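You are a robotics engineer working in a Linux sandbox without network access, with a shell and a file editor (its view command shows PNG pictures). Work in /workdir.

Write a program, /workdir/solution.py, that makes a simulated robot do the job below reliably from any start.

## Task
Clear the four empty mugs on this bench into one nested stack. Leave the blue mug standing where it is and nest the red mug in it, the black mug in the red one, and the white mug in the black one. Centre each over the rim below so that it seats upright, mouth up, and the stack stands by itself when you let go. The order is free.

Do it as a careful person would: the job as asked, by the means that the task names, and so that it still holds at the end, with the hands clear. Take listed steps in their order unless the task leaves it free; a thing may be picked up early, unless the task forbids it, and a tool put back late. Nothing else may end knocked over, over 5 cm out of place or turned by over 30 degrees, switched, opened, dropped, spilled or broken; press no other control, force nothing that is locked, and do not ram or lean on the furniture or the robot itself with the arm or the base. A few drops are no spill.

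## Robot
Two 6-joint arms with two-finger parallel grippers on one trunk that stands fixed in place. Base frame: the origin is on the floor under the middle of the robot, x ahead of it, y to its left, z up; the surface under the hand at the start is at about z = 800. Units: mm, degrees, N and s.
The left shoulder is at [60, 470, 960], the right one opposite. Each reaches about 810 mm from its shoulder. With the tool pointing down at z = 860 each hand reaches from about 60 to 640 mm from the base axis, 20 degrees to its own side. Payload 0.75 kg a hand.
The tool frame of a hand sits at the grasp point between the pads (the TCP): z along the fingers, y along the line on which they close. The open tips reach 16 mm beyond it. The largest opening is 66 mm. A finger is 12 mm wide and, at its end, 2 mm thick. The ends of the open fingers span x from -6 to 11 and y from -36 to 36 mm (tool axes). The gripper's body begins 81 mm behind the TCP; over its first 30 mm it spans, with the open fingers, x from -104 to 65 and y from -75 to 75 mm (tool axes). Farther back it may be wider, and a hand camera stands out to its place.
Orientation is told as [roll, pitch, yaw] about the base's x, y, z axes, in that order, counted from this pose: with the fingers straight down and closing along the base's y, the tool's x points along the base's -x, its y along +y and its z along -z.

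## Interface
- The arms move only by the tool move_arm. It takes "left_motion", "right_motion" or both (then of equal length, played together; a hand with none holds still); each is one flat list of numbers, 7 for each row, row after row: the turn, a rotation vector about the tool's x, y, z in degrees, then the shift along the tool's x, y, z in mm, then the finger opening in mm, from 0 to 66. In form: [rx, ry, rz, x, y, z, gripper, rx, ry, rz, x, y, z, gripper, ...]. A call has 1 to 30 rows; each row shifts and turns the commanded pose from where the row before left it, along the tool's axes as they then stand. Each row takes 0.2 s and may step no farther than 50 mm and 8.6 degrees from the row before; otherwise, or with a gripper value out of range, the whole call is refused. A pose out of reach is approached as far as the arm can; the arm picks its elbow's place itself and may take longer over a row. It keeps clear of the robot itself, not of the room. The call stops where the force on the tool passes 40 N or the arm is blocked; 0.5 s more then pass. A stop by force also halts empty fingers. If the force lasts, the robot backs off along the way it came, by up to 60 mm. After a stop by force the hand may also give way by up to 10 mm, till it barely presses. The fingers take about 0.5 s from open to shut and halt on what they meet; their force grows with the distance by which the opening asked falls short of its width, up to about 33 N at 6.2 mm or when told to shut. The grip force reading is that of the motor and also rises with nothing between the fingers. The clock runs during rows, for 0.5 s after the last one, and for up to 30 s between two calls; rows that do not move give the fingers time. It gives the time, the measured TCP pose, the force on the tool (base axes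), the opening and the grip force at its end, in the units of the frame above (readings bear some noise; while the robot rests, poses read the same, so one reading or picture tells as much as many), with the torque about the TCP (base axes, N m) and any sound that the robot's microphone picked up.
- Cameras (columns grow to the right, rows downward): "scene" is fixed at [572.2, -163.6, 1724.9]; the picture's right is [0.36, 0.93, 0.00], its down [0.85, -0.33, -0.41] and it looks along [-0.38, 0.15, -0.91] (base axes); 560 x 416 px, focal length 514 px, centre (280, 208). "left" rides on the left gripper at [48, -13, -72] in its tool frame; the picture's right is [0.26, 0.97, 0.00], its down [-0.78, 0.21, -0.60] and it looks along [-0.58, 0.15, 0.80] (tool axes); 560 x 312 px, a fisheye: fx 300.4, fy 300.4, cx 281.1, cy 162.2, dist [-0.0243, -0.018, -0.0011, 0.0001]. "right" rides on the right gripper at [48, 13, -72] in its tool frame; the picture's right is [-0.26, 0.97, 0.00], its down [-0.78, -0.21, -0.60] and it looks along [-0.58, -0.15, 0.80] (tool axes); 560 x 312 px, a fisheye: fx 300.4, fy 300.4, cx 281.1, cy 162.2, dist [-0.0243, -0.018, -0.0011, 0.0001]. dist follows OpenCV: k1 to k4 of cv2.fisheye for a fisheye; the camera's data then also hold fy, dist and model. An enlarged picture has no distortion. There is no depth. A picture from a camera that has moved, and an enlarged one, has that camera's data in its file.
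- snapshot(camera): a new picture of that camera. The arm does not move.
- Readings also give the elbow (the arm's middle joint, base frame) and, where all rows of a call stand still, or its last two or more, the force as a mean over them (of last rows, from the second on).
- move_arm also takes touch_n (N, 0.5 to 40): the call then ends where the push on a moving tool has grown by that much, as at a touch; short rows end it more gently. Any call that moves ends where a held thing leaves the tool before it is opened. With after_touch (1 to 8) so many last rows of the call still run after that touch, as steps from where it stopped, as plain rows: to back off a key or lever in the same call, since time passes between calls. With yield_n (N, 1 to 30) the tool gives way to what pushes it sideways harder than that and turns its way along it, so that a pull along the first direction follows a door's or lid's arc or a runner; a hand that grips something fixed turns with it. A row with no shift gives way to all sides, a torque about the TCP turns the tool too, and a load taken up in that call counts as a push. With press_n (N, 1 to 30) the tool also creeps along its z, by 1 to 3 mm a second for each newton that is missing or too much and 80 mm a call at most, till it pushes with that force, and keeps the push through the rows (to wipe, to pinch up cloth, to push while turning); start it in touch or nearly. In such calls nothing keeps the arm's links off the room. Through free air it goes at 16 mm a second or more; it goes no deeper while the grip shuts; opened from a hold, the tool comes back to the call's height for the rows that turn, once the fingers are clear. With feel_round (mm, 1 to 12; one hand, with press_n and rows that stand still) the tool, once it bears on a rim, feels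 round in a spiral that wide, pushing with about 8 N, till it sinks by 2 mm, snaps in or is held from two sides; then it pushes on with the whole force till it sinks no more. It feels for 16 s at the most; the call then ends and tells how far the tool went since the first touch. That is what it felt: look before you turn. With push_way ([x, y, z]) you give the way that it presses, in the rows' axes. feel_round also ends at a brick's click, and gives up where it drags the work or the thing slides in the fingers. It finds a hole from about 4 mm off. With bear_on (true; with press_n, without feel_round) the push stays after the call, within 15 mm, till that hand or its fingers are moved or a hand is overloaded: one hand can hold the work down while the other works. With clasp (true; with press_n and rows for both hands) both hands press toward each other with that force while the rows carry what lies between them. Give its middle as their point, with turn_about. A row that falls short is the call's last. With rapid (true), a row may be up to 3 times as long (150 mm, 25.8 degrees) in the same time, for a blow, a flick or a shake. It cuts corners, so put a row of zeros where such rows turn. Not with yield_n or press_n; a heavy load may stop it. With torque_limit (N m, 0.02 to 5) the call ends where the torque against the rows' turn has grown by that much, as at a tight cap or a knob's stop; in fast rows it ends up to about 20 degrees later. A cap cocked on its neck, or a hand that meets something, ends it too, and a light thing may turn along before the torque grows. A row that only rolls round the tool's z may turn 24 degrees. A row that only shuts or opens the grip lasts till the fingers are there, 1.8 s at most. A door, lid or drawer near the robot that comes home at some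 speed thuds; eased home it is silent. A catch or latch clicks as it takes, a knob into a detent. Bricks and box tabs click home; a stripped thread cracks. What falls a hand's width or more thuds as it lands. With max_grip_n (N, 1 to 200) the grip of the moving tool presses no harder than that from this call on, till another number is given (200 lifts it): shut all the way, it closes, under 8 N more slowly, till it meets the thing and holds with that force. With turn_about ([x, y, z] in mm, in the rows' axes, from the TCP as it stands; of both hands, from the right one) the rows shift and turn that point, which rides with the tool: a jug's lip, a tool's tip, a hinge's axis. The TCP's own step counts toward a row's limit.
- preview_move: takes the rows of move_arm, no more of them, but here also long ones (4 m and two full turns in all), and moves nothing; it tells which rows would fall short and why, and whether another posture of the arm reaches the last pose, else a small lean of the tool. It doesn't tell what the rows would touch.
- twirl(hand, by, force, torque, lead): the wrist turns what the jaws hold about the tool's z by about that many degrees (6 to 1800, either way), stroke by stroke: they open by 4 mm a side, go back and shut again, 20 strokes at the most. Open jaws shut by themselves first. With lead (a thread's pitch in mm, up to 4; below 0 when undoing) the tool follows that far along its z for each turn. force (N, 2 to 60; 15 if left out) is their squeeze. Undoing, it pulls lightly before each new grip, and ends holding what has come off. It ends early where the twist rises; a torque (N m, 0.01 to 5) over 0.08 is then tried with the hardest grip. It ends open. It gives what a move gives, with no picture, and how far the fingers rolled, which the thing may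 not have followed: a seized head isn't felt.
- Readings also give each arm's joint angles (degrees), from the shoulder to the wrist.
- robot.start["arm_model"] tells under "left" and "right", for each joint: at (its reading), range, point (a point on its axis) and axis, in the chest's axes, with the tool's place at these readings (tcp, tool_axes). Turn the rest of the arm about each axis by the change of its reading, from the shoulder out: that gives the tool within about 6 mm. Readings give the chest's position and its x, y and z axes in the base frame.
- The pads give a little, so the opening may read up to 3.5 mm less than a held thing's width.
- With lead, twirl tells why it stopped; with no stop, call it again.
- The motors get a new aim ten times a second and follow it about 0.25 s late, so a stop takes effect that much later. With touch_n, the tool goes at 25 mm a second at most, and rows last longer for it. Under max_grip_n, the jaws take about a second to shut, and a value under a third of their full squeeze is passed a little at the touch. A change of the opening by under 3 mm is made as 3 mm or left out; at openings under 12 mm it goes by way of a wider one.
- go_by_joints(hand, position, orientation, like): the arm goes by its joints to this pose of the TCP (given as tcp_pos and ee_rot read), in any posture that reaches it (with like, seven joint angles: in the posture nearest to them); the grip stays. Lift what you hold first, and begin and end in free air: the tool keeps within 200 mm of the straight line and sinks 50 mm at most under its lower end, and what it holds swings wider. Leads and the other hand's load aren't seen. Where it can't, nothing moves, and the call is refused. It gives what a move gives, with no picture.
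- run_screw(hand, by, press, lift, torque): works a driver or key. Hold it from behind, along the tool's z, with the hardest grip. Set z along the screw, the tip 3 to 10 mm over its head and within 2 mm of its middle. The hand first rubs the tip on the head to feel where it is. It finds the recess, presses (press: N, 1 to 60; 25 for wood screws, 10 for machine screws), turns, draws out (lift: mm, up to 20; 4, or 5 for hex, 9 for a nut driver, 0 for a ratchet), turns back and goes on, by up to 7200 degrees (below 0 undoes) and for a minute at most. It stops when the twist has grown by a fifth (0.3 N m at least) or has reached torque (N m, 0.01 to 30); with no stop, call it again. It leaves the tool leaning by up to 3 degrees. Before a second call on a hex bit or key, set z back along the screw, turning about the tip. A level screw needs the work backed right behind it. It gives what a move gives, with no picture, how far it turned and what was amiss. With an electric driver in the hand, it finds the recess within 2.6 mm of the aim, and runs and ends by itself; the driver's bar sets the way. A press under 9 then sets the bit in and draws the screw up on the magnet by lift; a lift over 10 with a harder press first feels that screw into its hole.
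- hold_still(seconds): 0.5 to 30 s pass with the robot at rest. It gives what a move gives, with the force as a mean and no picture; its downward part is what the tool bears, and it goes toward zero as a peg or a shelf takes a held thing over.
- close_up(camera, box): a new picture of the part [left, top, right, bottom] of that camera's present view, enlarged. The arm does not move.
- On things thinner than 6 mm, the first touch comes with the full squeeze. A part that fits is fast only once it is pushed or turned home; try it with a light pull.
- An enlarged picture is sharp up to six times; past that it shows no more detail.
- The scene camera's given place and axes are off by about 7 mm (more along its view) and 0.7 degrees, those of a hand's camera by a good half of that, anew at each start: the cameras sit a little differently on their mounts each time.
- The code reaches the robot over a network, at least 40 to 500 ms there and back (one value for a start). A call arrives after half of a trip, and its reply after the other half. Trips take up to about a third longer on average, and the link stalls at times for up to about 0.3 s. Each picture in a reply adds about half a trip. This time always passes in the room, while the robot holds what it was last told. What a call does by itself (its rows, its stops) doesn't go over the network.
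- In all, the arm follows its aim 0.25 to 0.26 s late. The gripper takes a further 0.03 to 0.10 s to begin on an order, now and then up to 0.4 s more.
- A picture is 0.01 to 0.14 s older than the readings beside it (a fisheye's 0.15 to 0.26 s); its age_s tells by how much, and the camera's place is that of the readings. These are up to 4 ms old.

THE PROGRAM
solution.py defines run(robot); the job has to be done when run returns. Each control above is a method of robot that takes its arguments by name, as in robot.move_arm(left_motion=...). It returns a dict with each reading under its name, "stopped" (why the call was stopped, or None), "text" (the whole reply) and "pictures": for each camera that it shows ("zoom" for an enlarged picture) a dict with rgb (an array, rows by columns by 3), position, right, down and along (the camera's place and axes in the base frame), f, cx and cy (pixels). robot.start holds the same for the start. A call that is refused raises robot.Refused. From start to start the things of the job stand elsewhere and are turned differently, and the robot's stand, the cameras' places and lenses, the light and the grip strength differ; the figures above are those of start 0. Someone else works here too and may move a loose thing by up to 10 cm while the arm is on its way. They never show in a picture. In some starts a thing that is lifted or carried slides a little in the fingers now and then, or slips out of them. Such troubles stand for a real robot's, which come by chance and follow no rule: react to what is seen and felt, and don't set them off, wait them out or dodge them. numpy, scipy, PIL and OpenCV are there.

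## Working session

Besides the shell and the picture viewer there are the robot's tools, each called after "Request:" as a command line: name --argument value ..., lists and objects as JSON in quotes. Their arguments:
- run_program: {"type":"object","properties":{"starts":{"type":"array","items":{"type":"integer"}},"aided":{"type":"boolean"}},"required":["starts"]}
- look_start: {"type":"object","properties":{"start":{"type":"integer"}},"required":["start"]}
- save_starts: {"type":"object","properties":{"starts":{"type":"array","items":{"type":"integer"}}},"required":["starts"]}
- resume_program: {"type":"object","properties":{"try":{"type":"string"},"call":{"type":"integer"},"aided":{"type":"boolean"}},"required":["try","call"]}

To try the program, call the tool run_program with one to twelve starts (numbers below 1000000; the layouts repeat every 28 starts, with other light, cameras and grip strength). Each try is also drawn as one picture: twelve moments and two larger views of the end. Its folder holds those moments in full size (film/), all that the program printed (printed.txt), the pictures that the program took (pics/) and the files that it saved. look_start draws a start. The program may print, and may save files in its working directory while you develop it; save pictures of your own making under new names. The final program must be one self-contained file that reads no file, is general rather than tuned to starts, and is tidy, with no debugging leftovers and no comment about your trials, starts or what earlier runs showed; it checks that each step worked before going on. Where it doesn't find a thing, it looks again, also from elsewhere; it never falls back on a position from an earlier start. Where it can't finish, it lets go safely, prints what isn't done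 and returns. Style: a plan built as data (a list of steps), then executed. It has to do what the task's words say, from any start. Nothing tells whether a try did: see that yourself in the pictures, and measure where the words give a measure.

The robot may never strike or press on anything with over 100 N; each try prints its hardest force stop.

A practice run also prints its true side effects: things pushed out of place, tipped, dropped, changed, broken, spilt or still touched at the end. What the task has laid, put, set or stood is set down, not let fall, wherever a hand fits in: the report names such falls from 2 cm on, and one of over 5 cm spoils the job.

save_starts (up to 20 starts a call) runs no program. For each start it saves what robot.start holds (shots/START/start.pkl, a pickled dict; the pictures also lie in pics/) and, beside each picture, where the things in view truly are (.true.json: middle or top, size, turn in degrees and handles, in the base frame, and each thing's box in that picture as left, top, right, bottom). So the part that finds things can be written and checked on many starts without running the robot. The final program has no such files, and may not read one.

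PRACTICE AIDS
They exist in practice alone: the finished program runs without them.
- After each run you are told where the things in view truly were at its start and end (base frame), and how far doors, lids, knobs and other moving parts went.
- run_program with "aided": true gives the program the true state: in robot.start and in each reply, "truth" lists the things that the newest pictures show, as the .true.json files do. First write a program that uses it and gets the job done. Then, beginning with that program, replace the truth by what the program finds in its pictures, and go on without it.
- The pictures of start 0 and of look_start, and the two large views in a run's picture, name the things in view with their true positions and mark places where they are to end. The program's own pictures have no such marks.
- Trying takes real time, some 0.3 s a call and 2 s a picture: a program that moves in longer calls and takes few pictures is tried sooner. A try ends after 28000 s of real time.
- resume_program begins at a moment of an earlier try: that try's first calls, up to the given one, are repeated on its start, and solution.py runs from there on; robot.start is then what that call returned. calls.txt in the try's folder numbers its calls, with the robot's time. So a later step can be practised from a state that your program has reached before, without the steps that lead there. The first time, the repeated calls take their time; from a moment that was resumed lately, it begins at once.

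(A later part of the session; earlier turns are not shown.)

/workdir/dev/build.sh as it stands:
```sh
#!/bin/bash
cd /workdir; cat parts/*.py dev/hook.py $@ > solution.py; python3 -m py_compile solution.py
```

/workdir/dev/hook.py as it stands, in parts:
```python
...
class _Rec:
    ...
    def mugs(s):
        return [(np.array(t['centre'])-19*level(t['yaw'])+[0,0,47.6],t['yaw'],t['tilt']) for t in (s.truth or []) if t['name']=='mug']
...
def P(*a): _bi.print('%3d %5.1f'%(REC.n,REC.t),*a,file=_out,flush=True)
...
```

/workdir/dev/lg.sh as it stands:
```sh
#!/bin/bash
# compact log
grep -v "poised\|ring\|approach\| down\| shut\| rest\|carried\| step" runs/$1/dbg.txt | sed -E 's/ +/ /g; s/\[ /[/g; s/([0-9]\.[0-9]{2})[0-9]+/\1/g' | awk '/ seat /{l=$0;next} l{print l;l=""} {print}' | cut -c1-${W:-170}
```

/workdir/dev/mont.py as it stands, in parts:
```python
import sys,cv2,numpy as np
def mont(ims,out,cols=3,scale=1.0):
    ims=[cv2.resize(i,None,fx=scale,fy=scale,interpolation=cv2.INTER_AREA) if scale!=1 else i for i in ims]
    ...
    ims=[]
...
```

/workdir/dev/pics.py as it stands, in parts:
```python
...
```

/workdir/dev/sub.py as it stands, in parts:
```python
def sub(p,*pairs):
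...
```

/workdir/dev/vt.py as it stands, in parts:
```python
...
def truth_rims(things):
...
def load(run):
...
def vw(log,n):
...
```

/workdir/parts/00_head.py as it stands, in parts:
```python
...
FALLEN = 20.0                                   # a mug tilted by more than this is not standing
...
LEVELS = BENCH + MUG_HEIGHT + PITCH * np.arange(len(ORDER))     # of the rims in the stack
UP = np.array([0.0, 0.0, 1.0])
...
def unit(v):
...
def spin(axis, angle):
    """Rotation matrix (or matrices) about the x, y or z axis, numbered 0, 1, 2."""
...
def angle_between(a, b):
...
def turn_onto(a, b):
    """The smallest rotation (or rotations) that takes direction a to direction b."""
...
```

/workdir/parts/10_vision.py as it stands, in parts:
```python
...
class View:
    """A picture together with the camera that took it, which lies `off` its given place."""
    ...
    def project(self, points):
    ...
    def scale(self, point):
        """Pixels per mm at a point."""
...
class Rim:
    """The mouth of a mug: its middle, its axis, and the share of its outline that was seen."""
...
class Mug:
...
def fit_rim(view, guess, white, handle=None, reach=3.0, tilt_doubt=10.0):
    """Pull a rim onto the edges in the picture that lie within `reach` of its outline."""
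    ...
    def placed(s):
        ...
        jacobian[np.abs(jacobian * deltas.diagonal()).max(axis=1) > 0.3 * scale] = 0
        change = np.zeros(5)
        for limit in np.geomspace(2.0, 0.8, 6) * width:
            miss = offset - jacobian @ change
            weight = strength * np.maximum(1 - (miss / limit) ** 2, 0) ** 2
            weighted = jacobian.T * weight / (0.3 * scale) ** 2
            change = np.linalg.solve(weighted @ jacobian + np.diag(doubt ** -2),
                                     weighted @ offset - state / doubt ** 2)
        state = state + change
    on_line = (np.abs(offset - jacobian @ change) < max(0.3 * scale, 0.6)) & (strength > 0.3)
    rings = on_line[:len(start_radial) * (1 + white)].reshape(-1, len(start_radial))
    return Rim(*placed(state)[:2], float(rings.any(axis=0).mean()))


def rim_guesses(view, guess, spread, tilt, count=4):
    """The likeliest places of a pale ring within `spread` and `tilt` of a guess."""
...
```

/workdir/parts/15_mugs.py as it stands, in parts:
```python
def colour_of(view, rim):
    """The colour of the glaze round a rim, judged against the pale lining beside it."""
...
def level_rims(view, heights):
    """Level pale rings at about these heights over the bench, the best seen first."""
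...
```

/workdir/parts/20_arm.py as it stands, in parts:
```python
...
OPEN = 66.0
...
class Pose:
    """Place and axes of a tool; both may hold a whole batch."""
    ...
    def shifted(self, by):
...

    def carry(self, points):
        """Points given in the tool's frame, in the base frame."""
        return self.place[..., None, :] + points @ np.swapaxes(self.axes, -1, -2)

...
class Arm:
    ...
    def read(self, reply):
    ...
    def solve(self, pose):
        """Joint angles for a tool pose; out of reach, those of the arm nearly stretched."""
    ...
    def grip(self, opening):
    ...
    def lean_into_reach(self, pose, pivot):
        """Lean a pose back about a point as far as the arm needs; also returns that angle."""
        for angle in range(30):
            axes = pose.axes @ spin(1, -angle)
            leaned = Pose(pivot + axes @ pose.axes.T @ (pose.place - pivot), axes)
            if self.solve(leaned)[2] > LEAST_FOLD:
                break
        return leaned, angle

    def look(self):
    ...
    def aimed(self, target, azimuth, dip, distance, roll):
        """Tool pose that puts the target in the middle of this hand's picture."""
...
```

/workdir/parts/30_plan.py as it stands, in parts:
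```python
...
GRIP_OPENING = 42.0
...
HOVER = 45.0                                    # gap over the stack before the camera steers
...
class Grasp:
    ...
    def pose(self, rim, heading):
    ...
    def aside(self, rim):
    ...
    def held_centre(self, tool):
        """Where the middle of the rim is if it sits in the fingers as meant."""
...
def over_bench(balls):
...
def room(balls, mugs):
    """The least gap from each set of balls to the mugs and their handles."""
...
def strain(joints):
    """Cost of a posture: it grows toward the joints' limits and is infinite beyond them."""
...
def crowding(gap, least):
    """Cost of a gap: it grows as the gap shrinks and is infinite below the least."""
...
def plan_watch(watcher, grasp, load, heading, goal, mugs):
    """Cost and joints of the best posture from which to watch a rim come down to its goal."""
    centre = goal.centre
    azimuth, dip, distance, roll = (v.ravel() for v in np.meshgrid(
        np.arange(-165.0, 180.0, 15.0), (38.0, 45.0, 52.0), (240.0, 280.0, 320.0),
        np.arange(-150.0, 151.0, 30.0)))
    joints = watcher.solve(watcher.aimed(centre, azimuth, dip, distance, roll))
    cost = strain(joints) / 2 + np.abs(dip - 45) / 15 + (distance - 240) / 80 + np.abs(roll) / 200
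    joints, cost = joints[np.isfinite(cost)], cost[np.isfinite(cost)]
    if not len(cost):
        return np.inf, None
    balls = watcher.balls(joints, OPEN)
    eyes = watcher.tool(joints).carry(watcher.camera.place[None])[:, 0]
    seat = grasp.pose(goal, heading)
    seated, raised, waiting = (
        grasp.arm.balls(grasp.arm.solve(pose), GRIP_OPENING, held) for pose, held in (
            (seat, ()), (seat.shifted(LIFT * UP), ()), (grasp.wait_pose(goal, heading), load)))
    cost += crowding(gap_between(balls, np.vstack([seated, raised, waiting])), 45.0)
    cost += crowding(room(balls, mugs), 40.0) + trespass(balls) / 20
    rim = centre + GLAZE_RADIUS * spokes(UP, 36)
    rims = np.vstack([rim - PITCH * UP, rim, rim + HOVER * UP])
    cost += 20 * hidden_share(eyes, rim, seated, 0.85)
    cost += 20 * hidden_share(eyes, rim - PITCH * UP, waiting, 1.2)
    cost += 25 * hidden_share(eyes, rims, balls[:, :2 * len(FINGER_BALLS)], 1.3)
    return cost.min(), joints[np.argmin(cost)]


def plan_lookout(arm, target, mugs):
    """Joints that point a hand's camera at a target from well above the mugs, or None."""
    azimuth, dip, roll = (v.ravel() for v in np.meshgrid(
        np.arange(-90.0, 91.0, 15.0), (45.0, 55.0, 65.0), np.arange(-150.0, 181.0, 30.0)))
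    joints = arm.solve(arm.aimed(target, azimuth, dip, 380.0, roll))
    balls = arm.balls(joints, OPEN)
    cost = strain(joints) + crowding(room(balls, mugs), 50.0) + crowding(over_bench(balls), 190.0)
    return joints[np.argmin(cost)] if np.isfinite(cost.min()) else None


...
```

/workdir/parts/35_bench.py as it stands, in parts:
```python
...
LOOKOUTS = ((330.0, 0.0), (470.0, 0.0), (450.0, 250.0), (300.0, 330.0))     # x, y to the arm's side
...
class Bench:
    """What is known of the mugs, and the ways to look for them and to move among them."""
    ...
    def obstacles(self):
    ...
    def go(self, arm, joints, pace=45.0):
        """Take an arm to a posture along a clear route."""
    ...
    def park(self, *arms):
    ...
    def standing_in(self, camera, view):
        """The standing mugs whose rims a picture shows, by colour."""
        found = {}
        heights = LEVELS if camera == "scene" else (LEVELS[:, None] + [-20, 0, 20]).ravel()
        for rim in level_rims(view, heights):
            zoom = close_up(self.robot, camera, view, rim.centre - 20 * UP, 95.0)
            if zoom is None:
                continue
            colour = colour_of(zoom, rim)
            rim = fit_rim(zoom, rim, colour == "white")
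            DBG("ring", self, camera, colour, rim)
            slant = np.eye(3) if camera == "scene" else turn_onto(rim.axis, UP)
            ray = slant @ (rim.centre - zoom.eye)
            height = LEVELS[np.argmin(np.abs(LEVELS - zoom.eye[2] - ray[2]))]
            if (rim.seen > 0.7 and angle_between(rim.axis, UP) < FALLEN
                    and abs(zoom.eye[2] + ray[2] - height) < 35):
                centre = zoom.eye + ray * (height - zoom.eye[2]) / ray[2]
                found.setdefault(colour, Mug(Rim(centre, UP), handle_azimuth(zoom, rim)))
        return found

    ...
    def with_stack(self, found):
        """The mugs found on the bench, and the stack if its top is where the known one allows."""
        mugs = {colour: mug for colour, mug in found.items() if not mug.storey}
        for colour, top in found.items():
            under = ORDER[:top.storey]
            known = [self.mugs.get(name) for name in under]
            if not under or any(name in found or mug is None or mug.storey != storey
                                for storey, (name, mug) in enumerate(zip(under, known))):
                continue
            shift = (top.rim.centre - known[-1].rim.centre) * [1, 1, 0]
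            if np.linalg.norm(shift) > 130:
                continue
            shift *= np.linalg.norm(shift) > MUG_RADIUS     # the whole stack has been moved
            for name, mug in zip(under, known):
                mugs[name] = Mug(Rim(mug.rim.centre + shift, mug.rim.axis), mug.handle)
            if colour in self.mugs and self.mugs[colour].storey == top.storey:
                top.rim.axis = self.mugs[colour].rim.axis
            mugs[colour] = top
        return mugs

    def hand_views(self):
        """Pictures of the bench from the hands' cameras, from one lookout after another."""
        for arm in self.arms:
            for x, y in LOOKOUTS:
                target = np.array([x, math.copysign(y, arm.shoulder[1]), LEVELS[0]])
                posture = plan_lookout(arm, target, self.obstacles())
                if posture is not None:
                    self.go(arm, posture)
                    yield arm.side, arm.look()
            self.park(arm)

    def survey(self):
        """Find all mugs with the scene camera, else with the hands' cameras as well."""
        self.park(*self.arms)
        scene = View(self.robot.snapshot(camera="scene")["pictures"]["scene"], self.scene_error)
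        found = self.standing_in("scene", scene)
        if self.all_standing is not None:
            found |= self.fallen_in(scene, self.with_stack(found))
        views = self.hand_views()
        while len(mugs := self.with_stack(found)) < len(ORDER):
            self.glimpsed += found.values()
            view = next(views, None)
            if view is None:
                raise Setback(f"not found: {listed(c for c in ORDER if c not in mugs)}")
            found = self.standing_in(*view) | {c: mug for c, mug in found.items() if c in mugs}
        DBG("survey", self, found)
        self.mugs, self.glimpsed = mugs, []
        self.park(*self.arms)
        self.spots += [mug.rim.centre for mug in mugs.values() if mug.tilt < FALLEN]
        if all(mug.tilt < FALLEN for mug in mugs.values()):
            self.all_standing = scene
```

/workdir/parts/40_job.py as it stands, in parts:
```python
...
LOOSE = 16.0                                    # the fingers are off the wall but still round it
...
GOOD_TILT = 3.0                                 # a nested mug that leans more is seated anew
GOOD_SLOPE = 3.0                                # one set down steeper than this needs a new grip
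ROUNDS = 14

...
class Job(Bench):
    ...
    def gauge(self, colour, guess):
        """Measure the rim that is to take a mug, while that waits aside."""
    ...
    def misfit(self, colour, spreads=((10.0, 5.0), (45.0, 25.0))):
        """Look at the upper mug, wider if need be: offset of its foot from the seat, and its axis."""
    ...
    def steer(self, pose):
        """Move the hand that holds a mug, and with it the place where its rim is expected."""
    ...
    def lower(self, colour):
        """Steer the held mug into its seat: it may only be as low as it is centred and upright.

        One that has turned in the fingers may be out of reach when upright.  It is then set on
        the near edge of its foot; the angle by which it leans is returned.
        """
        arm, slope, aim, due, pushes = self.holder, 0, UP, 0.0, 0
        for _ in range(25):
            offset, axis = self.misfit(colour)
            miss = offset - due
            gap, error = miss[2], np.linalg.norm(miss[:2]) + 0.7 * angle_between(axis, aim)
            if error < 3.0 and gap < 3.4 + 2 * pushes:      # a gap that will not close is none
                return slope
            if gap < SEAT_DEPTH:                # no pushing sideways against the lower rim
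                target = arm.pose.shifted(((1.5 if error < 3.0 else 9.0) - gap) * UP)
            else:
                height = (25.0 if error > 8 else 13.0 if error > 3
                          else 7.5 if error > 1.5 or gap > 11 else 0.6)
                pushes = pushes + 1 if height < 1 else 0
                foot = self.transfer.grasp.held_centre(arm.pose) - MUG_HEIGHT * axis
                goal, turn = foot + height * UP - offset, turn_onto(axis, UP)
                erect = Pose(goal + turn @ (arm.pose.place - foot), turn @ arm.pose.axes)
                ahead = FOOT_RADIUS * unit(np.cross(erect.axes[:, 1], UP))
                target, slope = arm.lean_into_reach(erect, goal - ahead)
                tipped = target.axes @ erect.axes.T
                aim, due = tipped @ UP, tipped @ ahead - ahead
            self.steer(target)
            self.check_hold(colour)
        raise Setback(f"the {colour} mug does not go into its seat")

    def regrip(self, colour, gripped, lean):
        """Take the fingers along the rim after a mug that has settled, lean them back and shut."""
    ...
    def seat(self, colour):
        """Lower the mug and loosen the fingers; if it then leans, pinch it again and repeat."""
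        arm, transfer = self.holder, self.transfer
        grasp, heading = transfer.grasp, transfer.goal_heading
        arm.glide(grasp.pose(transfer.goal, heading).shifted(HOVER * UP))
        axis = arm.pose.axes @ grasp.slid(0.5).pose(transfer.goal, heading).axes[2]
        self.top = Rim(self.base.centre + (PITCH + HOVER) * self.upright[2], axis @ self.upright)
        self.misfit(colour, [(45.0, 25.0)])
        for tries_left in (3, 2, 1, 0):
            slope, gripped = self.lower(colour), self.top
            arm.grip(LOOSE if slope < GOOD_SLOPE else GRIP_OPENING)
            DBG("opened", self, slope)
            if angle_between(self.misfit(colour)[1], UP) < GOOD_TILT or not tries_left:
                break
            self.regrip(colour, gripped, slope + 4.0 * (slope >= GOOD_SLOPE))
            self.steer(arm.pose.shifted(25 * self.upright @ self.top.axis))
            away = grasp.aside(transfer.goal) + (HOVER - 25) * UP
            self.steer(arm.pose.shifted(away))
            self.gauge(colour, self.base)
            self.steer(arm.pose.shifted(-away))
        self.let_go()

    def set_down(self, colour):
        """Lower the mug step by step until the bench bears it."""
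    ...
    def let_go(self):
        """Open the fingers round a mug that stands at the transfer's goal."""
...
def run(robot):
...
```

```bash
cd /workdir; cat > /tmp/t.py <<'E'
exec(open('/workdir/dev/vt.py').read())
def DBG(t,j,*a):
    if t=='ring': print(a[0],a[1],a[2].centre,np.degrees(a[2].axis[:2]),'%.2f'%a[2].seen)
L=load('/workdir/runs/028_start105')
calls=[e for e in L[1:] if not e[0].startswith('note')]
print([(i+1,c[0][:5]) for i,c in enumerate(calls[96:106],96)])
for n in (101,102,103,104):
    if calls[n-1][0]=='close_up':
        z=vw(L,n);best=None
        for r in level_rims(vw(L,100),LEVELS):
            if np.linalg.norm(z.project(r.centre-20*UP)-np.array(z.pale.shape[::-1])/2)<30:
                c=colour_of(z,r);f=fit_rim(z,r,c=='white');print(n,c,r.centre,'%.2f'%r.seen,f.centre,'%.2f'%f.seen,np.degrees(f.axis[:2]))
E
python /tmp/t.py; sed -n 47,90p runs/028_start105/dbg.txt | awk '$NF>0.5 || /rest/' | sed -E 's/ +/ /g; s/([0-9]\.[0-9]{2})[0-9]+/\1/g' | cut -c1-100
```

```text
[(97, 'move_'), (98, 'move_'), (99, 'move_'), (100, 'snaps'), (101, 'close'), (102, 'close'), (103, 'close'), (104, 'close'), (105, 'close'), (106, 'close')]
101 red [ 370.48  -64.85 1001.75] 1.00 [364.5  -66.41 984.74] 1.00 [ 1.16 -2.74]
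102 black [534.     9.59 909.05] 1.00 [532.77   9.85 899.71] 1.00 [-0.81  3.9 ]
103 white [ 488.29 -219.97  938.75] 0.95 [ 481.32 -230.7   896.27] 0.96 [20.29 27.63]
105 155.8 rest [465.4 236.1 860. ] 43.0 -62.0 0.12 
106 155.8 rest [363.1 -60.4 847.5] 0.0 0.0 0.57 
107 155.8 rest [331.4 -70.5 860. ] 43.0 20.0 0.62 
108 155.8 rest [334.8 -73.6 860. ] 43.0 26.99 0.64 
109 155.8 rest [482.6 88.8 839. ] 90.0 -53.00 0.15 
110 155.8 rest [371.7 246.7 860. ] 43.0 -166.00 0.13 
111 155.8 rest [363.4 -61.3 847.5] 0.0 0.0 0.57 
112 155.8 rest [559.8 126.9 839. ] 90.0 -4.99 0.23 
113 155.8 rest [332.6 242.3 860. ] 43.0 -164.0 0.20 
116 170.8 ring left black [540.3 5.4 910.6] 1.00
117 170.8 ring left red [368.6 -69. 993.7] 0.89
125 176.6 ring left black [537.7 8.3 903.7] 1.00
126 176.6 ring left red [366.4 -66.3 986.2] 0.92
127 176.6 ring left white [ 492.7 28.6 1113.7] 0.73
129 176.6 ring left white [ 481.7 -231.1 898.4] 0.56
137 183.7 ring left black [538.2 15.6 898.6] 1.00
141 189.1 ring left black [539.5 15.8 905. ] 0.94
143 189.1 ring left white [747.4 565.5 860.4] 0.76
150 200.3 ring right red [362.3 -73.5 978. ] 1.00
151 200.3 ring right white [518.3 2.4 881.5] 0.66
152 200.3 ring right white [ 642.2 89.9 1055.3] 0.94
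156 212.2 ring right black [528.9 0.9 884.7] 1.00
157 212.2 ring right red [365. -73.9 983.8] 1.00
158 212.2 ring right white [ 415.4 59.8 1052.1] 1.00
159 212.2 ring right white [ 473. -241.3 888.1] 1.00
```

```bash
cd /workdir; python dev/pics.py 340 028_start105:158 028_start105:152 028_start105:127 028_start105:103
```

```text
(no output)
```

View /tmp/m.png

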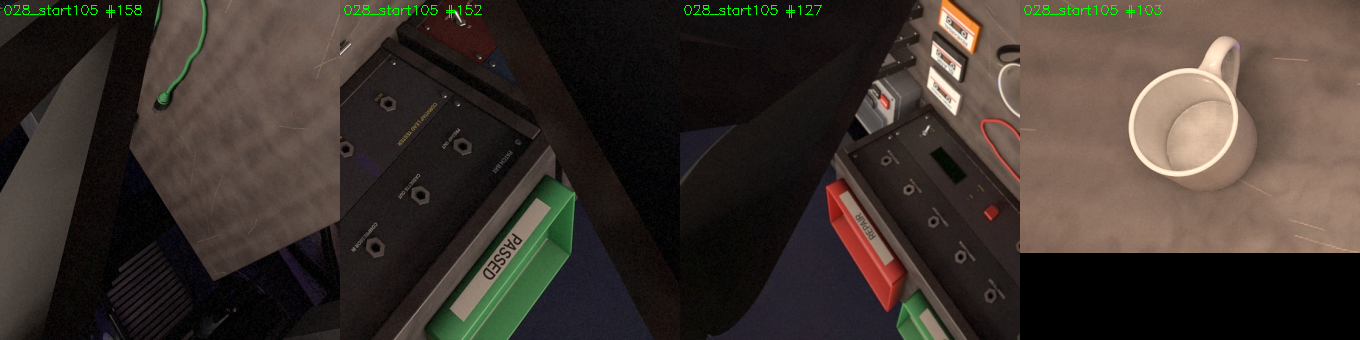

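```bash
cd /workdir; cat > /tmp/e.py <<'E'
exec(open('/workdir/dev/sub.py').read())
sub('parts/10_vision.py',
("""        state = state + change
""","""        state = state + change
        centre, axis, _ = placed(state)
        sight = unit(view.eye - centre)
        mirrored = 2 * (axis @ sight) * sight - axis    # a ring tilted this way looks much the same
        if mirrored @ guess.axis > axis @ guess.axis:
            state[3:] = swing @ Rotation.from_matrix(turn_onto(guess.axis, mirrored)).as_rotvec()
"""),
("""    return Rim(*placed(state)[:2], float(rings.any(axis=0).mean()))""",
"""    edge_on = axis @ sight < 0.15               # such a ring fits any straight edge
    return Rim(*placed(state)[:2], 0.0 if edge_on else float(rings.any(axis=0).mean()))"""))
sub('parts/35_bench.py',
("""        heights = LEVELS if camera == "scene" else (LEVELS[:, None] + [-20, 0, 20]).ravel()
        for rim in level_rims(view, heights):""","""        for rim in level_rims(view, (LEVELS[:, None] + [-20, 5, 30]).ravel()):"""),
("- height) < 35):","- height) < 42):"),
("""            if not under or any(name in found or mug is None or mug.storey != storey
                                for storey, (name, mug) in enumerate(zip(under, known))):
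                continue""","""            if not under or any(name in found and found[name].tilt < FALLEN for name in under) or [
                    mug and mug.storey for mug in known] != list(range(top.storey)):
                continue"""),
(("    def hand_views(self):","    def survey(self):"),'''    def hand_views(self):
        """Pictures from the hands' cameras: of the highest rim known, then of all the bench."""
        top = sorted((mug.rim.centre for mug in self.mugs.values()), key=lambda rim: rim[2])[-1:]
        for arm in self.arms:
            side = math.copysign(1.0, arm.shoulder[1])
            for target in top + [np.array([x, side * y, LEVELS[0]]) for x, y in LOOKOUTS]:
                posture = plan_lookout(arm, target, self.obstacles())
                if posture is not None:
                    self.go(arm, posture)
                    yield arm.side, arm.look()
            self.park(arm)

'''))
sub('parts/30_plan.py',
(("    azimuth, dip, roll = (v.ravel() for v in np.meshgrid(\n        np.arange(-90.0","    return joints[np.argmin(cost)] if np.isfinite"),'''    azimuth, dip, distance, roll = (v.ravel() for v in np.meshgrid(
        np.arange(-90.0, 91.0, 15.0), (45.0, 55.0, 65.0), (280.0, 380.0),
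        np.arange(-150.0, 181.0, 30.0)))
    joints = arm.solve(arm.aimed(target, azimuth, dip, distance, roll))
    balls = arm.balls(joints, OPEN)
    cost = (strain(joints) + crowding(room(balls, mugs), 50.0) + crowding(over_bench(balls), 190.0)
            - distance / 25)
'''))
sub('parts/40_job.py',
("ROUNDS = 14","TWISTS = (7.0, -14.0, 19.0)                     # turned a little, a mug that rocks may sit firm\nROUNDS = 14"),
(("        for tries_left in (3, 2, 1, 0):","        self.let_go()\n\n    def set_down"),'''        for twist in (*TWISTS, None):
            slope, gripped = self.lower(colour), self.top
            arm.grip(LOOSE if slope < GOOD_SLOPE else GRIP_OPENING)
            DBG("opened", self, slope)
            if angle_between(self.misfit(colour)[1], UP) < GOOD_TILT or twist is None:
                break
            self.regrip(colour, gripped, slope + 4.0 * (slope >= GOOD_SLOPE))
            self.steer(arm.pose.shifted(25 * self.upright @ self.top.axis))
            away = grasp.aside(transfer.goal) + (HOVER - 25) * UP
            over = arm.pose.turned(spin(2, twist), grasp.held_centre(arm.pose))
            self.steer(arm.pose.shifted(away))
            self.gauge(colour, self.base)
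            self.steer(over)
            transfer.goal_heading += twist
'''),
("""                erect = Pose(goal + turn @ (arm.pose.place - foot), turn @ arm.pose.axes)
""","""                erect = arm.pose.turned(turn, foot).shifted(goal - foot)
"""))
sub('parts/20_arm.py',
("    def carry(self, points):","""    def turned(self, turn, pivot):
        return Pose(pivot + turn @ (self.place - pivot), turn @ self.axes)

    def carry(self, points):"""),
("""            axes = pose.axes @ spin(1, -angle)
            leaned = Pose(pivot + axes @ pose.axes.T @ (pose.place - pivot), axes)
""","""            leaned = pose.turned(pose.axes @ spin(1, -angle) @ pose.axes.T, pivot)
"""))
E
python /tmp/e.py; sh dev/build.sh; ls dev; cat dev/seatres.py | head -30
```

```text
bench.py
bench2.py
build.sh
creep.py
ctx.sh
dd.sh
drop.py
drophook.py
exp1.py
exp2.py
fails.py
fingers.py
fingers2.py
hook.py
kin_test.py
lg.sh
mkbench.py
mkbench2.py
mont.py
oval.py
pics.py
plantest.py
probe_base.py
pushdiag.py
pushdiag2.py
pushtest.py
replay.py
seatdata.py
seatres.py
shape.py
sub.py
t8.py
tilts.py
vt.py
exec(open('/workdir/dev/vt.py').read())
S=pickle.load(open('/tmp/seat.pkl','rb'))
def truthpair(s,T):
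    k=int(np.argmin(abs(LEVELS-s['base'].centre[2])))
    B=[t for t in s['btruth'] if abs(t[0][2]-LEVELS[k])<6 and np.linalg.norm((t[0]-s['base'].centre)[:2])<60]
    if not B: return
    top=[t for t in T if t[0][2]>B[0][0][2]+70 and np.linalg.norm((t[0]-B[0][0])[:2])<70]
    return (k,B[0],top[0]) if top else None
def report(s,measure):
    res=[];z=View(s['bz']);fw=unit((s['base'].centre-z.eye)*[1,1,0]);R=np.array([fw,np.cross(UP,fw),UP])
    for it in s['items']:
        p=truthpair(s,it[5])
        if p is None: continue
        k,b,t=p
        if abs(it[3][2])>30 or b[2]>0: continue
        off,axis,seen=measure(s,it,k)
        mid=off+47.5*axis-SEAT_DEPTH*UP+47.5*UP
        res.append([*(R@(mid-(t[0]-b[0]))),angle_between(axis,UP)-t[2],seen])
    if len(res)>1:
        res=np.array(res);d=unit(z.eye-s['base'].centre)
        print(s['run'][5:],s['n'],ORDER[k+1],len(res),'el%d d%d'%(np.degrees(np.arcsin(d@s['base'].axis)),np.linalg.norm(z.eye-s['base'].centre)),'mean',res.mean(0),'sd',res.std(0)[:3]);return res.mean(0)
if __name__=='__main__':
    for s in S: report(s,lambda s,it,k:(it[3],it[4],it[2].seen))
```

```bash
cd /workdir; cat > dev/scenetest.py <<'E'
exec(open('/workdir/dev/vt.py').read())
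from multiprocessing import Pool
DBG=lambda *a:None
def one(run):
    global close_up
    L=load(run);calls=[e for e in L[1:] if not e[0].startswith('note')];out=[];n=0
    for i,(name,kw,r) in enumerate(calls):
        if name!='snapshot' or kw['camera']!='scene' or not r.get('truth'): continue
        if n>=5: break
        n+=1
        Z=[];j=i+1
        while j<len(calls) and calls[j][0]=='close_up': Z.append(View(calls[j][2]['pictures']['zoom']));j+=1
        v=View(r['pictures']['scene']);cnt=[0]
        def cu(robot,cam,view,p,m):
            cnt[0]+=1
            d=[np.linalg.norm((z.project(p)-np.array(z.pale.shape[::-1])/2))/z.scale(p)+abs(np.log(min(z.pale.shape)/z.scale(p)/190))*60 for z in Z]
            return Z[np.argmin(d)] if d and min(d)<45 else view
        close_up=cu
        t0=time.time();f=Bench.standing_in(type('B',(),{'robot':None}),'scene',v)
        T=[t for t in truth_rims(r['truth']) if t[2]<15];T=[t for t in T if not any(np.linalg.norm((t[0]-u[0])[:2])<30 and u[0][2]>t[0][2]+40 for u in T)]
        miss=[t[0].astype(int) for t in T if not any(np.linalg.norm(t[0]-m.rim.centre)<40 for m in f.values())]
        false=[(c,m.rim.centre.astype(int)) for c,m in f.items() if not any(np.linalg.norm(t[0]-m.rim.centre)<40 for t in T)]
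        out.append((run[14:],i+1,len(T),miss,false,cnt[0],time.time()-t0,list(f)))
    return out
with Pool(2) as P: R=sum(P.map(one,sorted(sum((glob.glob('/workdir/runs/%s_start*'%a) for a in sys.argv[1:]),[])),1),[])
print(len(R),'pics',sum(r[2] for r in R),'mugs; zooms',sum(r[5] for r in R),'time %.1f'%np.mean([r[6] for r in R]))
for r in R:
    if r[3] or r[4]: print(r)
E
export OMP_NUM_THREADS=1; time timeout 570 python dev/scenetest.py 023 027 028
```

```text
74 pics 190 mugs; zooms 229 time 2.4
real	1m47.537s
user	3m11.712s
sys	0m4.238s
```

```bash
cd /workdir; sh dev/build.sh; python -c "import ast;ast.parse(open('solution.py').read())"; grep -c TWISTS solution.py
```

```text
2
```

Request:
run_program --starts '[105,106,108,109,110,111,112,113]' --aided true

```text
start 105: the program ran to its end; ended at 287 s after 190 calls; force stops 0; side effects: none; picture: runs/029_start105/film.png
truly, at the start (base frame, mm): mug middle [439.0, 200.0, 847.0], turned -122.0 degrees; mug middle [346.0, -60.0, 847.0], turned 179.0 degrees; mug middle [532.0, -7.0, 847.0], turned -88.0 degrees; mug middle [462.0, -227.0, 847.0], turned 167.0 degrees; blue second plug middle [602.0, 158.0, 807.0], turned 0.0 degrees
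truly, at the end (base frame, mm): mug middle [371.0, -77.0, 939.0], turned -68.0 degrees; mug middle [346.0, -60.0, 847.0], turned 180.0 degrees; mug middle [358.0, -77.0, 1030.0], turned -109.0 degrees; mug middle [356.0, -44.0, 1122.0], turned 118.0 degrees
truly, parts that move: session bench black drawer slides from 0 (shut) to 340 (open) mm: 0 at the start, 0 to 0 on the way, 0 at the end; session bench purple drawer slides from 0 (shut) to 340 (open) mm: 0 at the start, 0 to 0 on the way, 0 at the end; lead tester test button slides from 0 (shut) to 3 (open) mm: -0 at the start, -0 to -0 on the way, -0 at the end; lead tester power switch turns from 0 (shut) to 50 (open) degrees: -0 at the start, -0 to -0 on the way, -0 at the end; television remote source button slides from 0 (shut) to 3 (open) mm: -0 at the start, -0 to -0 on the way, -0 at the end; television remote power button slides from 0 (shut) to 3 (open) mm: -0 at the start, -0 to -0 on the way, -0 at the end; cassette record key slides from 0 (shut) to 3 (open) mm: -0 at the start, -0 to -0 on the way, -0 at the end; cassette play key slides from 0 (shut) to 3 (open) mm: -0 at the start, -0 to -0 on the way, -0 at the end
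The four mugs stand in one stack.

start 106: the program ran to its end; ended at 280 s after 170 calls; force stops 0; side effects: none; picture: runs/029_start106/film.png
truly, at the start (base frame, mm): mug middle [335.0, 197.0, 847.0], turned 43.0 degrees; mug middle [295.0, -56.0, 847.0], turned -123.0 degrees; mug middle [442.0, -70.0, 847.0], turned 55.0 degrees; mug middle [434.0, -308.0, 847.0], turned -133.0 degrees; blue second plug middle [552.0, 158.0, 807.0], turned 0.0 degrees; rehearsal cassette middle [557.0, -200.0, 805.0], turned -89.0 degrees; session bench purple drawer middle [406.0, -30.0, 678.0], slid to 0.0 (shut 0.0, open 340.0); blue patch lead middle [590.0, 13.0, 804.0]
truly, at the end (base frame, mm): mug middle [290.0, -31.0, 938.0], turned 147.0 degrees; mug middle [295.0, -56.0, 847.0], turned -123.0 degrees; mug middle [319.0, -33.0, 1030.0], turned 22.0 degrees; mug middle [285.0, -36.0, 1122.0], turned 168.0 degrees; red foam windscreen middle [552.0, -475.0, 835.0]
truly, parts that move: session bench purple drawer slides from 0 (shut) to 340 (open) mm: 0 at the start, 0 to 0 on the way, 0 at the end; session bench black drawer slides from 0 (shut) to 340 (open) mm: 0 at the start, 0 to 0 on the way, 0 at the end; lead tester power switch turns from 0 (shut) to 50 (open) degrees: -0 at the start, -0 to -0 on the way, -0 at the end; television remote mute button slides from 0 (shut) to 3 (open) mm: -0 at the start, -0 to -0 on the way, -0 at the end; television remote source button slides from 0 (shut) to 3 (open) mm: -0 at the start, -0 to -0 on the way, -0 at the end; television remote power button slides from 0 (shut) to 3 (open) mm: -0 at the start, -0 to -0 on the way, -0 at the end
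The four mugs stand in one stack.

start 108: the program ran to its end; ended at 1397 s after 961 calls; force stops 0; side effects: mug2 tipped; mug2 is still touched; picture: runs/029_start108/film.png
truly, at the start (base frame, mm): mug middle [332.0, 285.0, 847.0], turned 103.0 degrees; mug middle [338.0, -50.0, 847.0], turned 0.0 degrees; mug middle [420.0, 71.0, 847.0], turned 9.0 degrees; mug middle [390.0, -188.0, 847.0], turned 120.0 degrees; blue second plug middle [552.0, 158.0, 807.0], turned 0.0 degrees; rehearsal cassette middle [557.0, -200.0, 805.0], turned -89.0 degrees; blue patch lead middle [590.0, 13.0, 804.0]; session bench purple drawer middle [406.0, -30.0, 678.0], slid to 0.0 (shut 0.0, open 340.0); blue first plug middle [627.0, 168.0, 807.0], turned 0.0 degrees; microphone lead middle [589.0, 381.0, 805.0]
truly, at the end (base frame, mm): mug middle [302.0, -50.0, 938.0], turned 179.0 degrees; mug middle [338.0, -50.0, 847.0], turned 0.0 degrees; mug middle [334.0, -44.0, 1030.0], turned 18.0 degrees; mug middle [202.0, -127.0, 837.0], turned -180.0 degrees; green preamp end plug middle [537.0, 552.0, 810.0], turned 0.0 degrees; red foam windscreen middle [552.0, -475.0, 835.0]
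truly, parts that move: session bench purple drawer slides from 0 (shut) to 340 (open) mm: 0 at the start, 0 to 0 on the way, 0 at the end; session bench black drawer slides from 0 (shut) to 340 (open) mm: 0 at the start, 0 to 0 on the way, 0 at the end; lead tester power switch turns from 0 (shut) to 50 (open) degrees: -0 at the start, -0 to -0 on the way, -0 at the end; television remote mute button slides from 0 (shut) to 3 (open) mm: -0 at the start, -0 to -0 on the way, -0 at the end; session bench grey drawer slides from 0 (shut) to 340 (open) mm: 0 at the start, 0 to 0 on the way, 0 at the end
Setback: the right arm was stopped (stopped in row 27 (right hand): the held thing left the tool; the commanded pose is now the measured one).
Setback: the white mug is not where it was.
Setback: the white mug is not where it was.
Setback: the white mug is not where it was.
Setback: not found: the white mug.
Setback: not found: the white mug.
Setback: not found: the white mug.
Setback: not found: the white mug.
Setback: not found: the white mug.
Setback: not found: the white mug.
Setback: not found: the white mug.
Setback: not found: the white mug.
Setback: not found: the white mug.
Setback: not found: the white mug.
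Not done, or not seen to be: the white mug in the stack.

start 109: the program ran to its end; ended at 332 s after 225 calls; force stops 0; side effects: none; picture: runs/029_start109/film.png
truly, at the start (base frame, mm): mug middle [339.0, 228.0, 847.0], turned -147.0 degrees; mug middle [344.0, -48.0, 847.0], turned -107.0 degrees; mug middle [472.0, -39.0, 847.0], turned -117.0 degrees; mug middle [424.0, -278.0, 847.0], turned 125.0 degrees; blue second plug middle [552.0, 158.0, 807.0], turned 0.0 degrees; rehearsal cassette middle [557.0, -200.0, 805.0], turned -89.0 degrees; session bench purple drawer middle [406.0, -30.0, 678.0], slid to 0.0 (shut 0.0, open 340.0); blue patch lead middle [590.0, 13.0, 804.0]
truly, at the end (base frame, mm): mug middle [355.0, -48.0, 939.0], turned -69.0 degrees; mug middle [344.0, -48.0, 847.0], turned -107.0 degrees; mug middle [328.0, -39.0, 1029.0], turned -157.0 degrees; mug middle [349.0, -17.0, 1122.0], turned 64.0 degrees; green preamp end plug middle [537.0, 552.0, 810.0], turned 0.0 degrees; red foam windscreen middle [552.0, -475.0, 835.0]
truly, parts that move: session bench purple drawer slides from 0 (shut) to 340 (open) mm: 0 at the start, 0 to 0 on the way, 0 at the end; session bench black drawer slides from 0 (shut) to 340 (open) mm: 0 at the start, 0 to 0 on the way, 0 at the end; lead tester test button slides from 0 (shut) to 3 (open) mm: -0 at the start, -0 to -0 on the way, -0 at the end; lead tester power switch turns from 0 (shut) to 50 (open) degrees: -0 at the start, -0 to -0 on the way, -0 at the end; cassette play key slides from 0 (shut) to 3 (open) mm: -0 at the start, -0 to -0 on the way, -0 at the end; cassette record key slides from 0 (shut) to 3 (open) mm: -0 at the start, -0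 to -0 on the way, -0 at the end; cassette rewind key slides from 0 (shut) to 3 (open) mm: -0 at the start, -0 to -0 on the way, -0 at the end
The four mugs stand in one stack.

start 110: the program ran to its end; ended at 332 s after 166 calls; force stops 0; side effects: none; picture: runs/029_start110/film.png
truly, at the start (base frame, mm): mug middle [288.0, 60.0, 847.0], turned -1.0 degrees; mug middle [285.0, -85.0, 847.0], turned 97.0 degrees; mug middle [476.0, -24.0, 847.0], turned 97.0 degrees; mug middle [364.0, -365.0, 847.0], turned 163.0 degrees; rehearsal cassette middle [557.0, -250.0, 805.0], turned -89.0 degrees; old drive middle [607.0, -410.0, 873.0], turned -90.0 degrees; blue second plug middle [552.0, 108.0, 807.0], turned 0.0 degrees; blank cassette middle [647.0, -260.0, 805.0], turned -86.0 degrees; blue patch lead middle [590.0, -37.0, 804.0]; backup drive middle [677.0, -410.0, 873.0], turned -90.0 degrees; session bench purple drawer middle [406.0, -80.0, 678.0], slid to 0.0 (shut 0.0, open 340.0); red foam windscreen middle [552.0, -525.0, 835.0]; blue first plug middle [627.0, 118.0, 807.0], turned 0.0 degrees
truly, at the end (base frame, mm): mug middle [297.0, -88.0, 939.0], turned 56.0 degrees; mug middle [285.0, -85.0, 847.0], turned 97.0 degrees; mug middle [286.0, -85.0, 1030.0], turned 86.0 degrees; mug middle [275.0, -84.0, 1122.0], turned 123.0 degrees; red foam windscreen middle [552.0, -525.0, 835.0]; green preamp end plug middle [537.0, 502.0, 810.0], turned 0.0 degrees
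truly, parts that move: session bench purple drawer slides from 0 (shut) to 340 (open) mm: 0 at the start, 0 to 0 on the way, 0 at the end; lead tester test button slides from 0 (shut) to 3 (open) mm: -0 at the start, -0 to -0 on the way, -0 at the end; lead tester power switch turns from 0 (shut) to 50 (open) degrees: -0 at the start, -0 to -0 on the way, -0 at the end; session bench grey drawer slides from 0 (shut) to 340 (open) mm: 0 at the start, 0 to 0 on the way, 0 at the end
The four mugs stand in one stack.

start 111: the program ran to its end; ended at 323 s after 201 calls; force stops 0; side effects: none; picture: runs/029_start111/film.png
truly, at the start (base frame, mm): mug middle [327.0, 281.0, 847.0], turned -28.0 degrees; mug middle [340.0, 63.0, 847.0], turned 27.0 degrees; mug middle [467.0, -3.0, 847.0], turned 92.0 degrees; mug middle [380.0, -195.0, 847.0], turned -4.0 degrees; rehearsal cassette middle [557.0, -150.0, 805.0], turned -89.0 degrees; blue second plug middle [552.0, 208.0, 807.0], turned 0.0 degrees; session bench purple drawer middle [406.0, 20.0, 678.0], slid to 0.0 (shut 0.0, open 340.0); blue patch lead middle [590.0, 63.0, 804.0]
truly, at the end (base frame, mm): mug middle [321.0, 38.0, 939.0], turned -101.0 degrees; mug middle [340.0, 63.0, 847.0], turned 27.0 degrees; mug middle [332.0, 72.0, 1030.0], turned 60.0 degrees; mug middle [339.0, 49.0, 1122.0], turned -28.0 degrees; red foam windscreen middle [552.0, -425.0, 835.0]
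truly, parts that move: session bench purple drawer slides from 0 (shut) to 340 (open) mm: 0 at the start, 0 to 0 on the way, 0 at the end; session bench black drawer slides from 0 (shut) to 340 (open) mm: 0 at the start, 0 to 0 on the way, 0 at the end; green microphone end plug release tab turns from 0 (shut) to 9 (open) degrees: -0 at the start, -0 to -0 on the way, -0 at the end; lead tester test button slides from 0 (shut) to 3 (open) mm: -0 at the start, -0 to -0 on the way, -0 at the end; lead tester power switch turns from 0 (shut) to 50 (open) degrees: -0 at the start, -0 to -0 on the way, -0 at the end; session bench grey drawer slides from 0 (shut) to 340 (open) mm: 0 at the start, 0 to 0 on the way, 0 at the end
The four mugs stand in one stack.

start 112: the program ran to its end; ended at 293 s after 172 calls; force stops 0; side effects: none; picture: runs/029_start112/film.png
truly, at the start (base frame, mm): mug middle [371.0, 93.0, 847.0], turned 118.0 degrees; mug middle [321.0, -98.0, 847.0], turned -125.0 degrees; mug middle [473.0, -83.0, 847.0], turned 122.0 degrees; mug middle [302.0, -249.0, 847.0], turned 161.0 degrees; rehearsal cassette middle [557.0, -250.0, 805.0], turned -89.0 degrees; old drive middle [607.0, -410.0, 873.0], turned -90.0 degrees; blue second plug middle [552.0, 108.0, 807.0], turned 0.0 degrees; blank cassette middle [647.0, -260.0, 805.0], turned -86.0 degrees; blue patch lead middle [590.0, -37.0, 804.0]; backup drive middle [677.0, -410.0, 873.0], turned -90.0 degrees; red foam windscreen middle [552.0, -525.0, 835.0]; session bench purple drawer middle [406.0, -80.0, 678.0], slid to 0.0 (shut 0.0, open 340.0); blue first plug middle [627.0, 118.0, 807.0], turned 0.0 degrees
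truly, at the end (base frame, mm): mug middle [313.0, -82.0, 939.0], turned 178.0 degrees; mug middle [321.0, -98.0, 847.0], turned -125.0 degrees; mug middle [330.0, -66.0, 1030.0], turned 91.0 degrees; mug middle [330.0, -66.0, 1121.0], turned 92.0 degrees; red foam windscreen middle [552.0, -525.0, 835.0]; old drive middle [607.0, -410.0, 873.0], turned -90.0 degrees
truly, parts that move: session bench purple drawer slides from 0 (shut) to 340 (open) mm: 0 at the start, 0 to 0 on the way, 0 at the end; session bench black drawer slides from 0 (shut) to 340 (open) mm: 0 at the start, 0 to 0 on the way, 0 at the end; lead tester test button slides from 0 (shut) to 3 (open) mm: -0 at the start, -0 to -0 on the way, -0 at the end; lead tester power switch turns from 0 (shut) to 50 (open) degrees: -0 at the start, -0 to -0 on the way, -0 at the end; session bench grey drawer slides from 0 (shut) to 340 (open) mm: 0 at the start, 0 to 0 on the way, 0 at the end
The four mugs stand in one stack.

start 113: the program ran to its end; ended at 1731 s after 943 calls; force stops 0; side effects: none; picture: runs/029_start113/film.png
truly, at the start (base frame, mm): mug middle [375.0, 177.0, 847.0], turned -125.0 degrees; mug middle [352.0, -11.0, 847.0], turned -79.0 degrees; mug middle [506.0, 57.0, 847.0], turned -89.0 degrees; mug middle [374.0, -148.0, 847.0], turned 10.0 degrees; blue second plug middle [602.0, 208.0, 807.0], turned 0.0 degrees; rehearsal cassette middle [607.0, -150.0, 805.0], turned -89.0 degrees; blue patch lead middle [640.0, 63.0, 804.0]; session bench purple drawer middle [456.0, 20.0, 678.0], slid to 0.0 (shut 0.0, open 340.0)
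truly, at the end (base frame, mm): mug middle [359.0, -9.0, 938.0], turned -58.0 degrees; mug middle [352.0, -11.0, 847.0], turned -79.0 degrees; mug middle [347.0, -14.0, 1030.0], turned -103.0 degrees; mug middle [370.0, -7.0, 1121.0], turned -23.0 degrees
truly, parts that move: session bench purple drawer slides from 0 (shut) to 340 (open) mm: 0 at the start, 0 to 0 on the way, 0 at the end; session bench black drawer slides from 0 (shut) to 340 (open) mm: 0 at the start, 0 to 0 on the way, 0 at the end; lead tester test button slides from 0 (shut) to 3 (open) mm: -0 at the start, -0 to -0 on the way, -0 at the end; session bench grey drawer slides from 0 (shut) to 340 (open) mm: 0 at the start, 0 to 0 on the way, 0 at the end
Setback: not found: the blue mug, the red mug, the black mug.
Setback: not found: the blue mug, the red mug, the black mug.
Setback: not found: the blue mug, the red mug, the black mug.
Setback: not found: the blue mug, the red mug, the black mug.
Setback: not found: the blue mug, the red mug, the black mug.
Setback: not found: the blue mug, the red mug, the black mug.
Setback: not found: the blue mug, the red mug, the black mug.
Setback: not found: the blue mug, the red mug, the black mug.
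Setback: not found: the blue mug, the red mug, the black mug.
Setback: not found: the blue mug, the red mug, the black mug.
Setback: not found: the blue mug, the red mug, the black mug.
The four mugs stand in one stack.
```

```bash
cd /workdir; f(){ sed -E 's/ +/ /g; s/\[ /[/g; s/([0-9]\.[0-9]{2})[0-9]+/\1/g'; }; awk '/held thing/{on=1} /choose/{l=$0} on{if(l){print l;l=""} print}' runs/029_start108/dbg.txt | awk '!/ring| rest/ || $NF>0.55' | f | cut -c1-170 | head -30; echo ======; awk '/SETBACK/{exit} {print}' runs/029_start113/dbg.txt | awk '/opened/{buf=""} {buf=buf"\n"$0} END{print buf}' | awk '!/ring| rest/ || $NF>0.55' | f | cut -c1-140 | head -24; grep -B3 "survey" runs/029_start113/dbg.txt | tail -9 | f | cut -c1-150; grep -n " snapshot" runs/029_start113/calls.txt | sed -n 10,16p | tr '\n' ';'
```

```text
106 158.8 choose right 45.0 -1 100.0 40.0 goal [314.6 -48.3 1166.5] cost7.6
117 198.0 SETBACK the right arm was stopped (stopped in row 27 (right hand): the held thing left the tool; the commanded pose is now the measured one) tcp [291.5 -158.7 1
129 205.5 rest [224.8 -120.4 839. ] 90.0 -91.0 0.55 
132 205.5 rest [304.7 -118.8 860. ] 43.0 -98.0 0.57 
134 205.5 survey black [316 -48 1076] h18 t1 white [224 -168 839] h-156 t90 T:(320 -50 985 t2) (315 -49 1077 t2) (225 -128 885 t87)
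134 205.5 choose right -45.0 1 30.0 -70.0 goal [400. -200. 895.] cost5.2
134 205.5 choose right -45.0 1 30.0 -70.0 goal [400. -200. 895.] cost5.2
137 231.5 SETBACK the white mug is not where it was tcp [243.6 -220.5 891. ] w42.2 F[3. -0. 5.]
149 241.2 rest [224.8 -120.4 839. ] 90.0 -91.0 0.55 
152 241.2 rest [304.7 -118.8 860. ] 43.0 -98.0 0.57 
154 241.2 survey black [316 -48 1076] h18 t1 white [224 -168 839] h-156 t90 
154 241.2 choose right 35.0 -1 -150.0 90.0 goal [400. -200. 895.] cost5.3
154 241.2 choose right 35.0 -1 -150.0 90.0 goal [400. -200. 895.] cost5.3
158 270.6 SETBACK the white mug is not where it was tcp [233.7 -214.4 888.7] w42.2 F[3. -2. 5.]
170 284.3 rest [224.8 -120.4 839. ] 90.0 -91.0 0.55 
175 284.3 rest [304.7 -118.8 860. ] 43.0 -98.0 0.57 
176 284.3 survey black [316 -48 1076] h18 t1 white [224 -168 839] h-156 t90 
176 284.3 choose right -30.0 1 30.0 -80.0 goal [400. -200. 895.] cost5.5
176 284.3 choose right -30.0 1 30.0 -80.0 goal [400. -200. 895.] cost5.5
179 309.2 SETBACK the white mug is not where it was tcp [228.7 -214.4 884.3] w42.2 F[5. -0. 5.]
194 319.1 rest [304.7 -118.8 860. ] 43.0 -98.0 0.57 
199 337.9 ring left black [318.2 -57.5 1087.9] 1.00
237 388.1 ring right black [305.4 -51.1 1074.7] 1.00
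245 395.0 ring right black [317.4 -55.1 1071.7] 0.87
263 425.3 SETBACK not found: the white mug 
275 425.3 rest [304.7 -118.8 860. ] 43.0 -98.0 0.57 
280 441.7 ring left black [317.9 -57.5 1088.1] 1.00
296 454.4 ring left black [292.6 -44.2 1075.8] 0.85
316 491.8 ring right black [305.5 -51.1 1075. ] 1.00
322 498.3 ring right black [317.6 -55. 1071.7] 0.88
======

142 243.8 opened 0 tcp [321.5 7.4 1164.5] w15.6 F[-0. -0. -1.]
143 243.8 seat off [1.5 -1.5 -0.1] tilt [0.2 -0.4] seen0.78 tcp [321.5 7.4 1164.5] w15.6 F[-0. -0. -1.] T:(351 4 1077 t3) (352 0 1168 t3)
146 248.2 seat off [1.5 -1.6 -0.3] tilt [0.2 -0.4] seen0.90 tcp [318.9 5.6 1231.2] w29.7 F[-13. -16. -16.] 
151 262.0 ring scene white [347.5 14.4 924.9] 0.76
153 262.0 rest [349. 15.1 847.5] 0.0 0.0 0.56 
154 262.0 rest [348.7 16.6 847.5] 0.0 0.0 0.57 
155 262.0 rest [348.1 15.7 847.5] 0.0 0.0 0.56 
159 262.0 rest [348.7 15.3 847.5] 0.0 0.0 0.56 
163 281.9 ring left white [348.4 0.4 1165.5] 0.93
194 338.7 ring right white [348.8 -5.4 1165.7] 0.91
105 177.6 rest [519.2 74. 860. ] 43.0 2.0 0.24 
106 177.6 rest [352.8 17.5 847.5] 0.0 0.0 0.53 
107 177.6 rest [627.7 72.9 839. ] 90.0 91.00 0.33 
107 177.6 survey white [358 -145 895] h10 t0 black [354 9 1076] h160 t0 
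--
940 1721.0 ring left white [685.8 -97.1 899.3] 0.17
941 1721.0 ring left white [580.6 -134.4 834.3] 0.17
942 1721.0 ring left white [650.6 -180.3 1094.6] 0.15
942 1721.0 survey white [367 -26 1166] h58 t0 
109:109 194.6 s snapshot;112:112 196.7 s snapshot;122:122 222.2 s snapshot;150:150 262.2 s snapshot;162:162 282.1 s snapshot;171:171 298.2 s snapshot;176:176 304.1 s snapshot;
```

```bash
cd /workdir; python dev/pics.py 460 029_start108:120 029_start108:129 029_start108:136 029_start113:150 029_start113:151 029_start113:163; grep -n "held thing" runs/029_start108/dbg.txt | cut -c140-; grep "seat off" runs/029_start113/dbg.txt | grep "T:" | sed -E 's/ +/ /g' | awk 'NR%3==0' | cut -c1-150
```

```text
 measured one) tcp [ 291.5 -158.7 1208.2] w0.0 F[ 1. -3. -3.]
 35 70.7 seat off [0.4 0.4 8.3] tilt [0.1 0.2] seen0.75 tcp [372.8 45.6 981.5] w3.6 F[ 2. -2. 4.] T:(349 7 994 t0)
 74 141.7 seat off [-1.1 -9.3 49.7] tilt [0.1 5.4] seen0.76 tcp [ 379.2 35.7 1110. ] w6.3 F[-12. 17. -13.] T:(349 1 1127 t5)
 79 147.9 seat off [ 0.1 0.3 16.3] tilt [-0.5 0.5] seen0.77 tcp [ 379.1 39.3 1078.9] w6.3 F[ 14. -20. 3.] T:(349 7 1092 t0)
 85 152.6 seat off [-0.7 -0.5 14.4] tilt [-0.4 0.5] seen0.78 tcp [ 378.5 38.9 1077.3] w6.3 F[ 13. -20. 4.] T:(348 7 1090 t0)
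 91 157.3 seat off [ 1. -0.3 2.3] tilt [-0.2 -0.2] seen0.78 tcp [ 380.4 38.5 1065.5] w6.0 F[ 0. -4. 6.] T:(348 7 986 t1) (350 6 1078 t1)
127 226.7 seat off [ 1.4 16. 37.7] tilt [-2. -2.7] seen0.81 tcp [ 318.8 18.7 1201. ] w6.9 F[-12. -20. -20.] T:(351 16 1207 t5)
133 234.3 seat off [ 1.2 2.7 16.5] tilt [-0.3 -0.5] seen0.79 tcp [ 320.8 9.4 1180.3] w6.9 F[-12. -19. -18.] T:(352 4 1185 t3)
139 239.1 seat off [ 0.2 -1.1 7.1] tilt [-0.2 0. ] seen0.81 tcp [ 319.8 7. 1170.6] w6.9 F[15. 22. 11.] T:(351 1 1175 t2)
```

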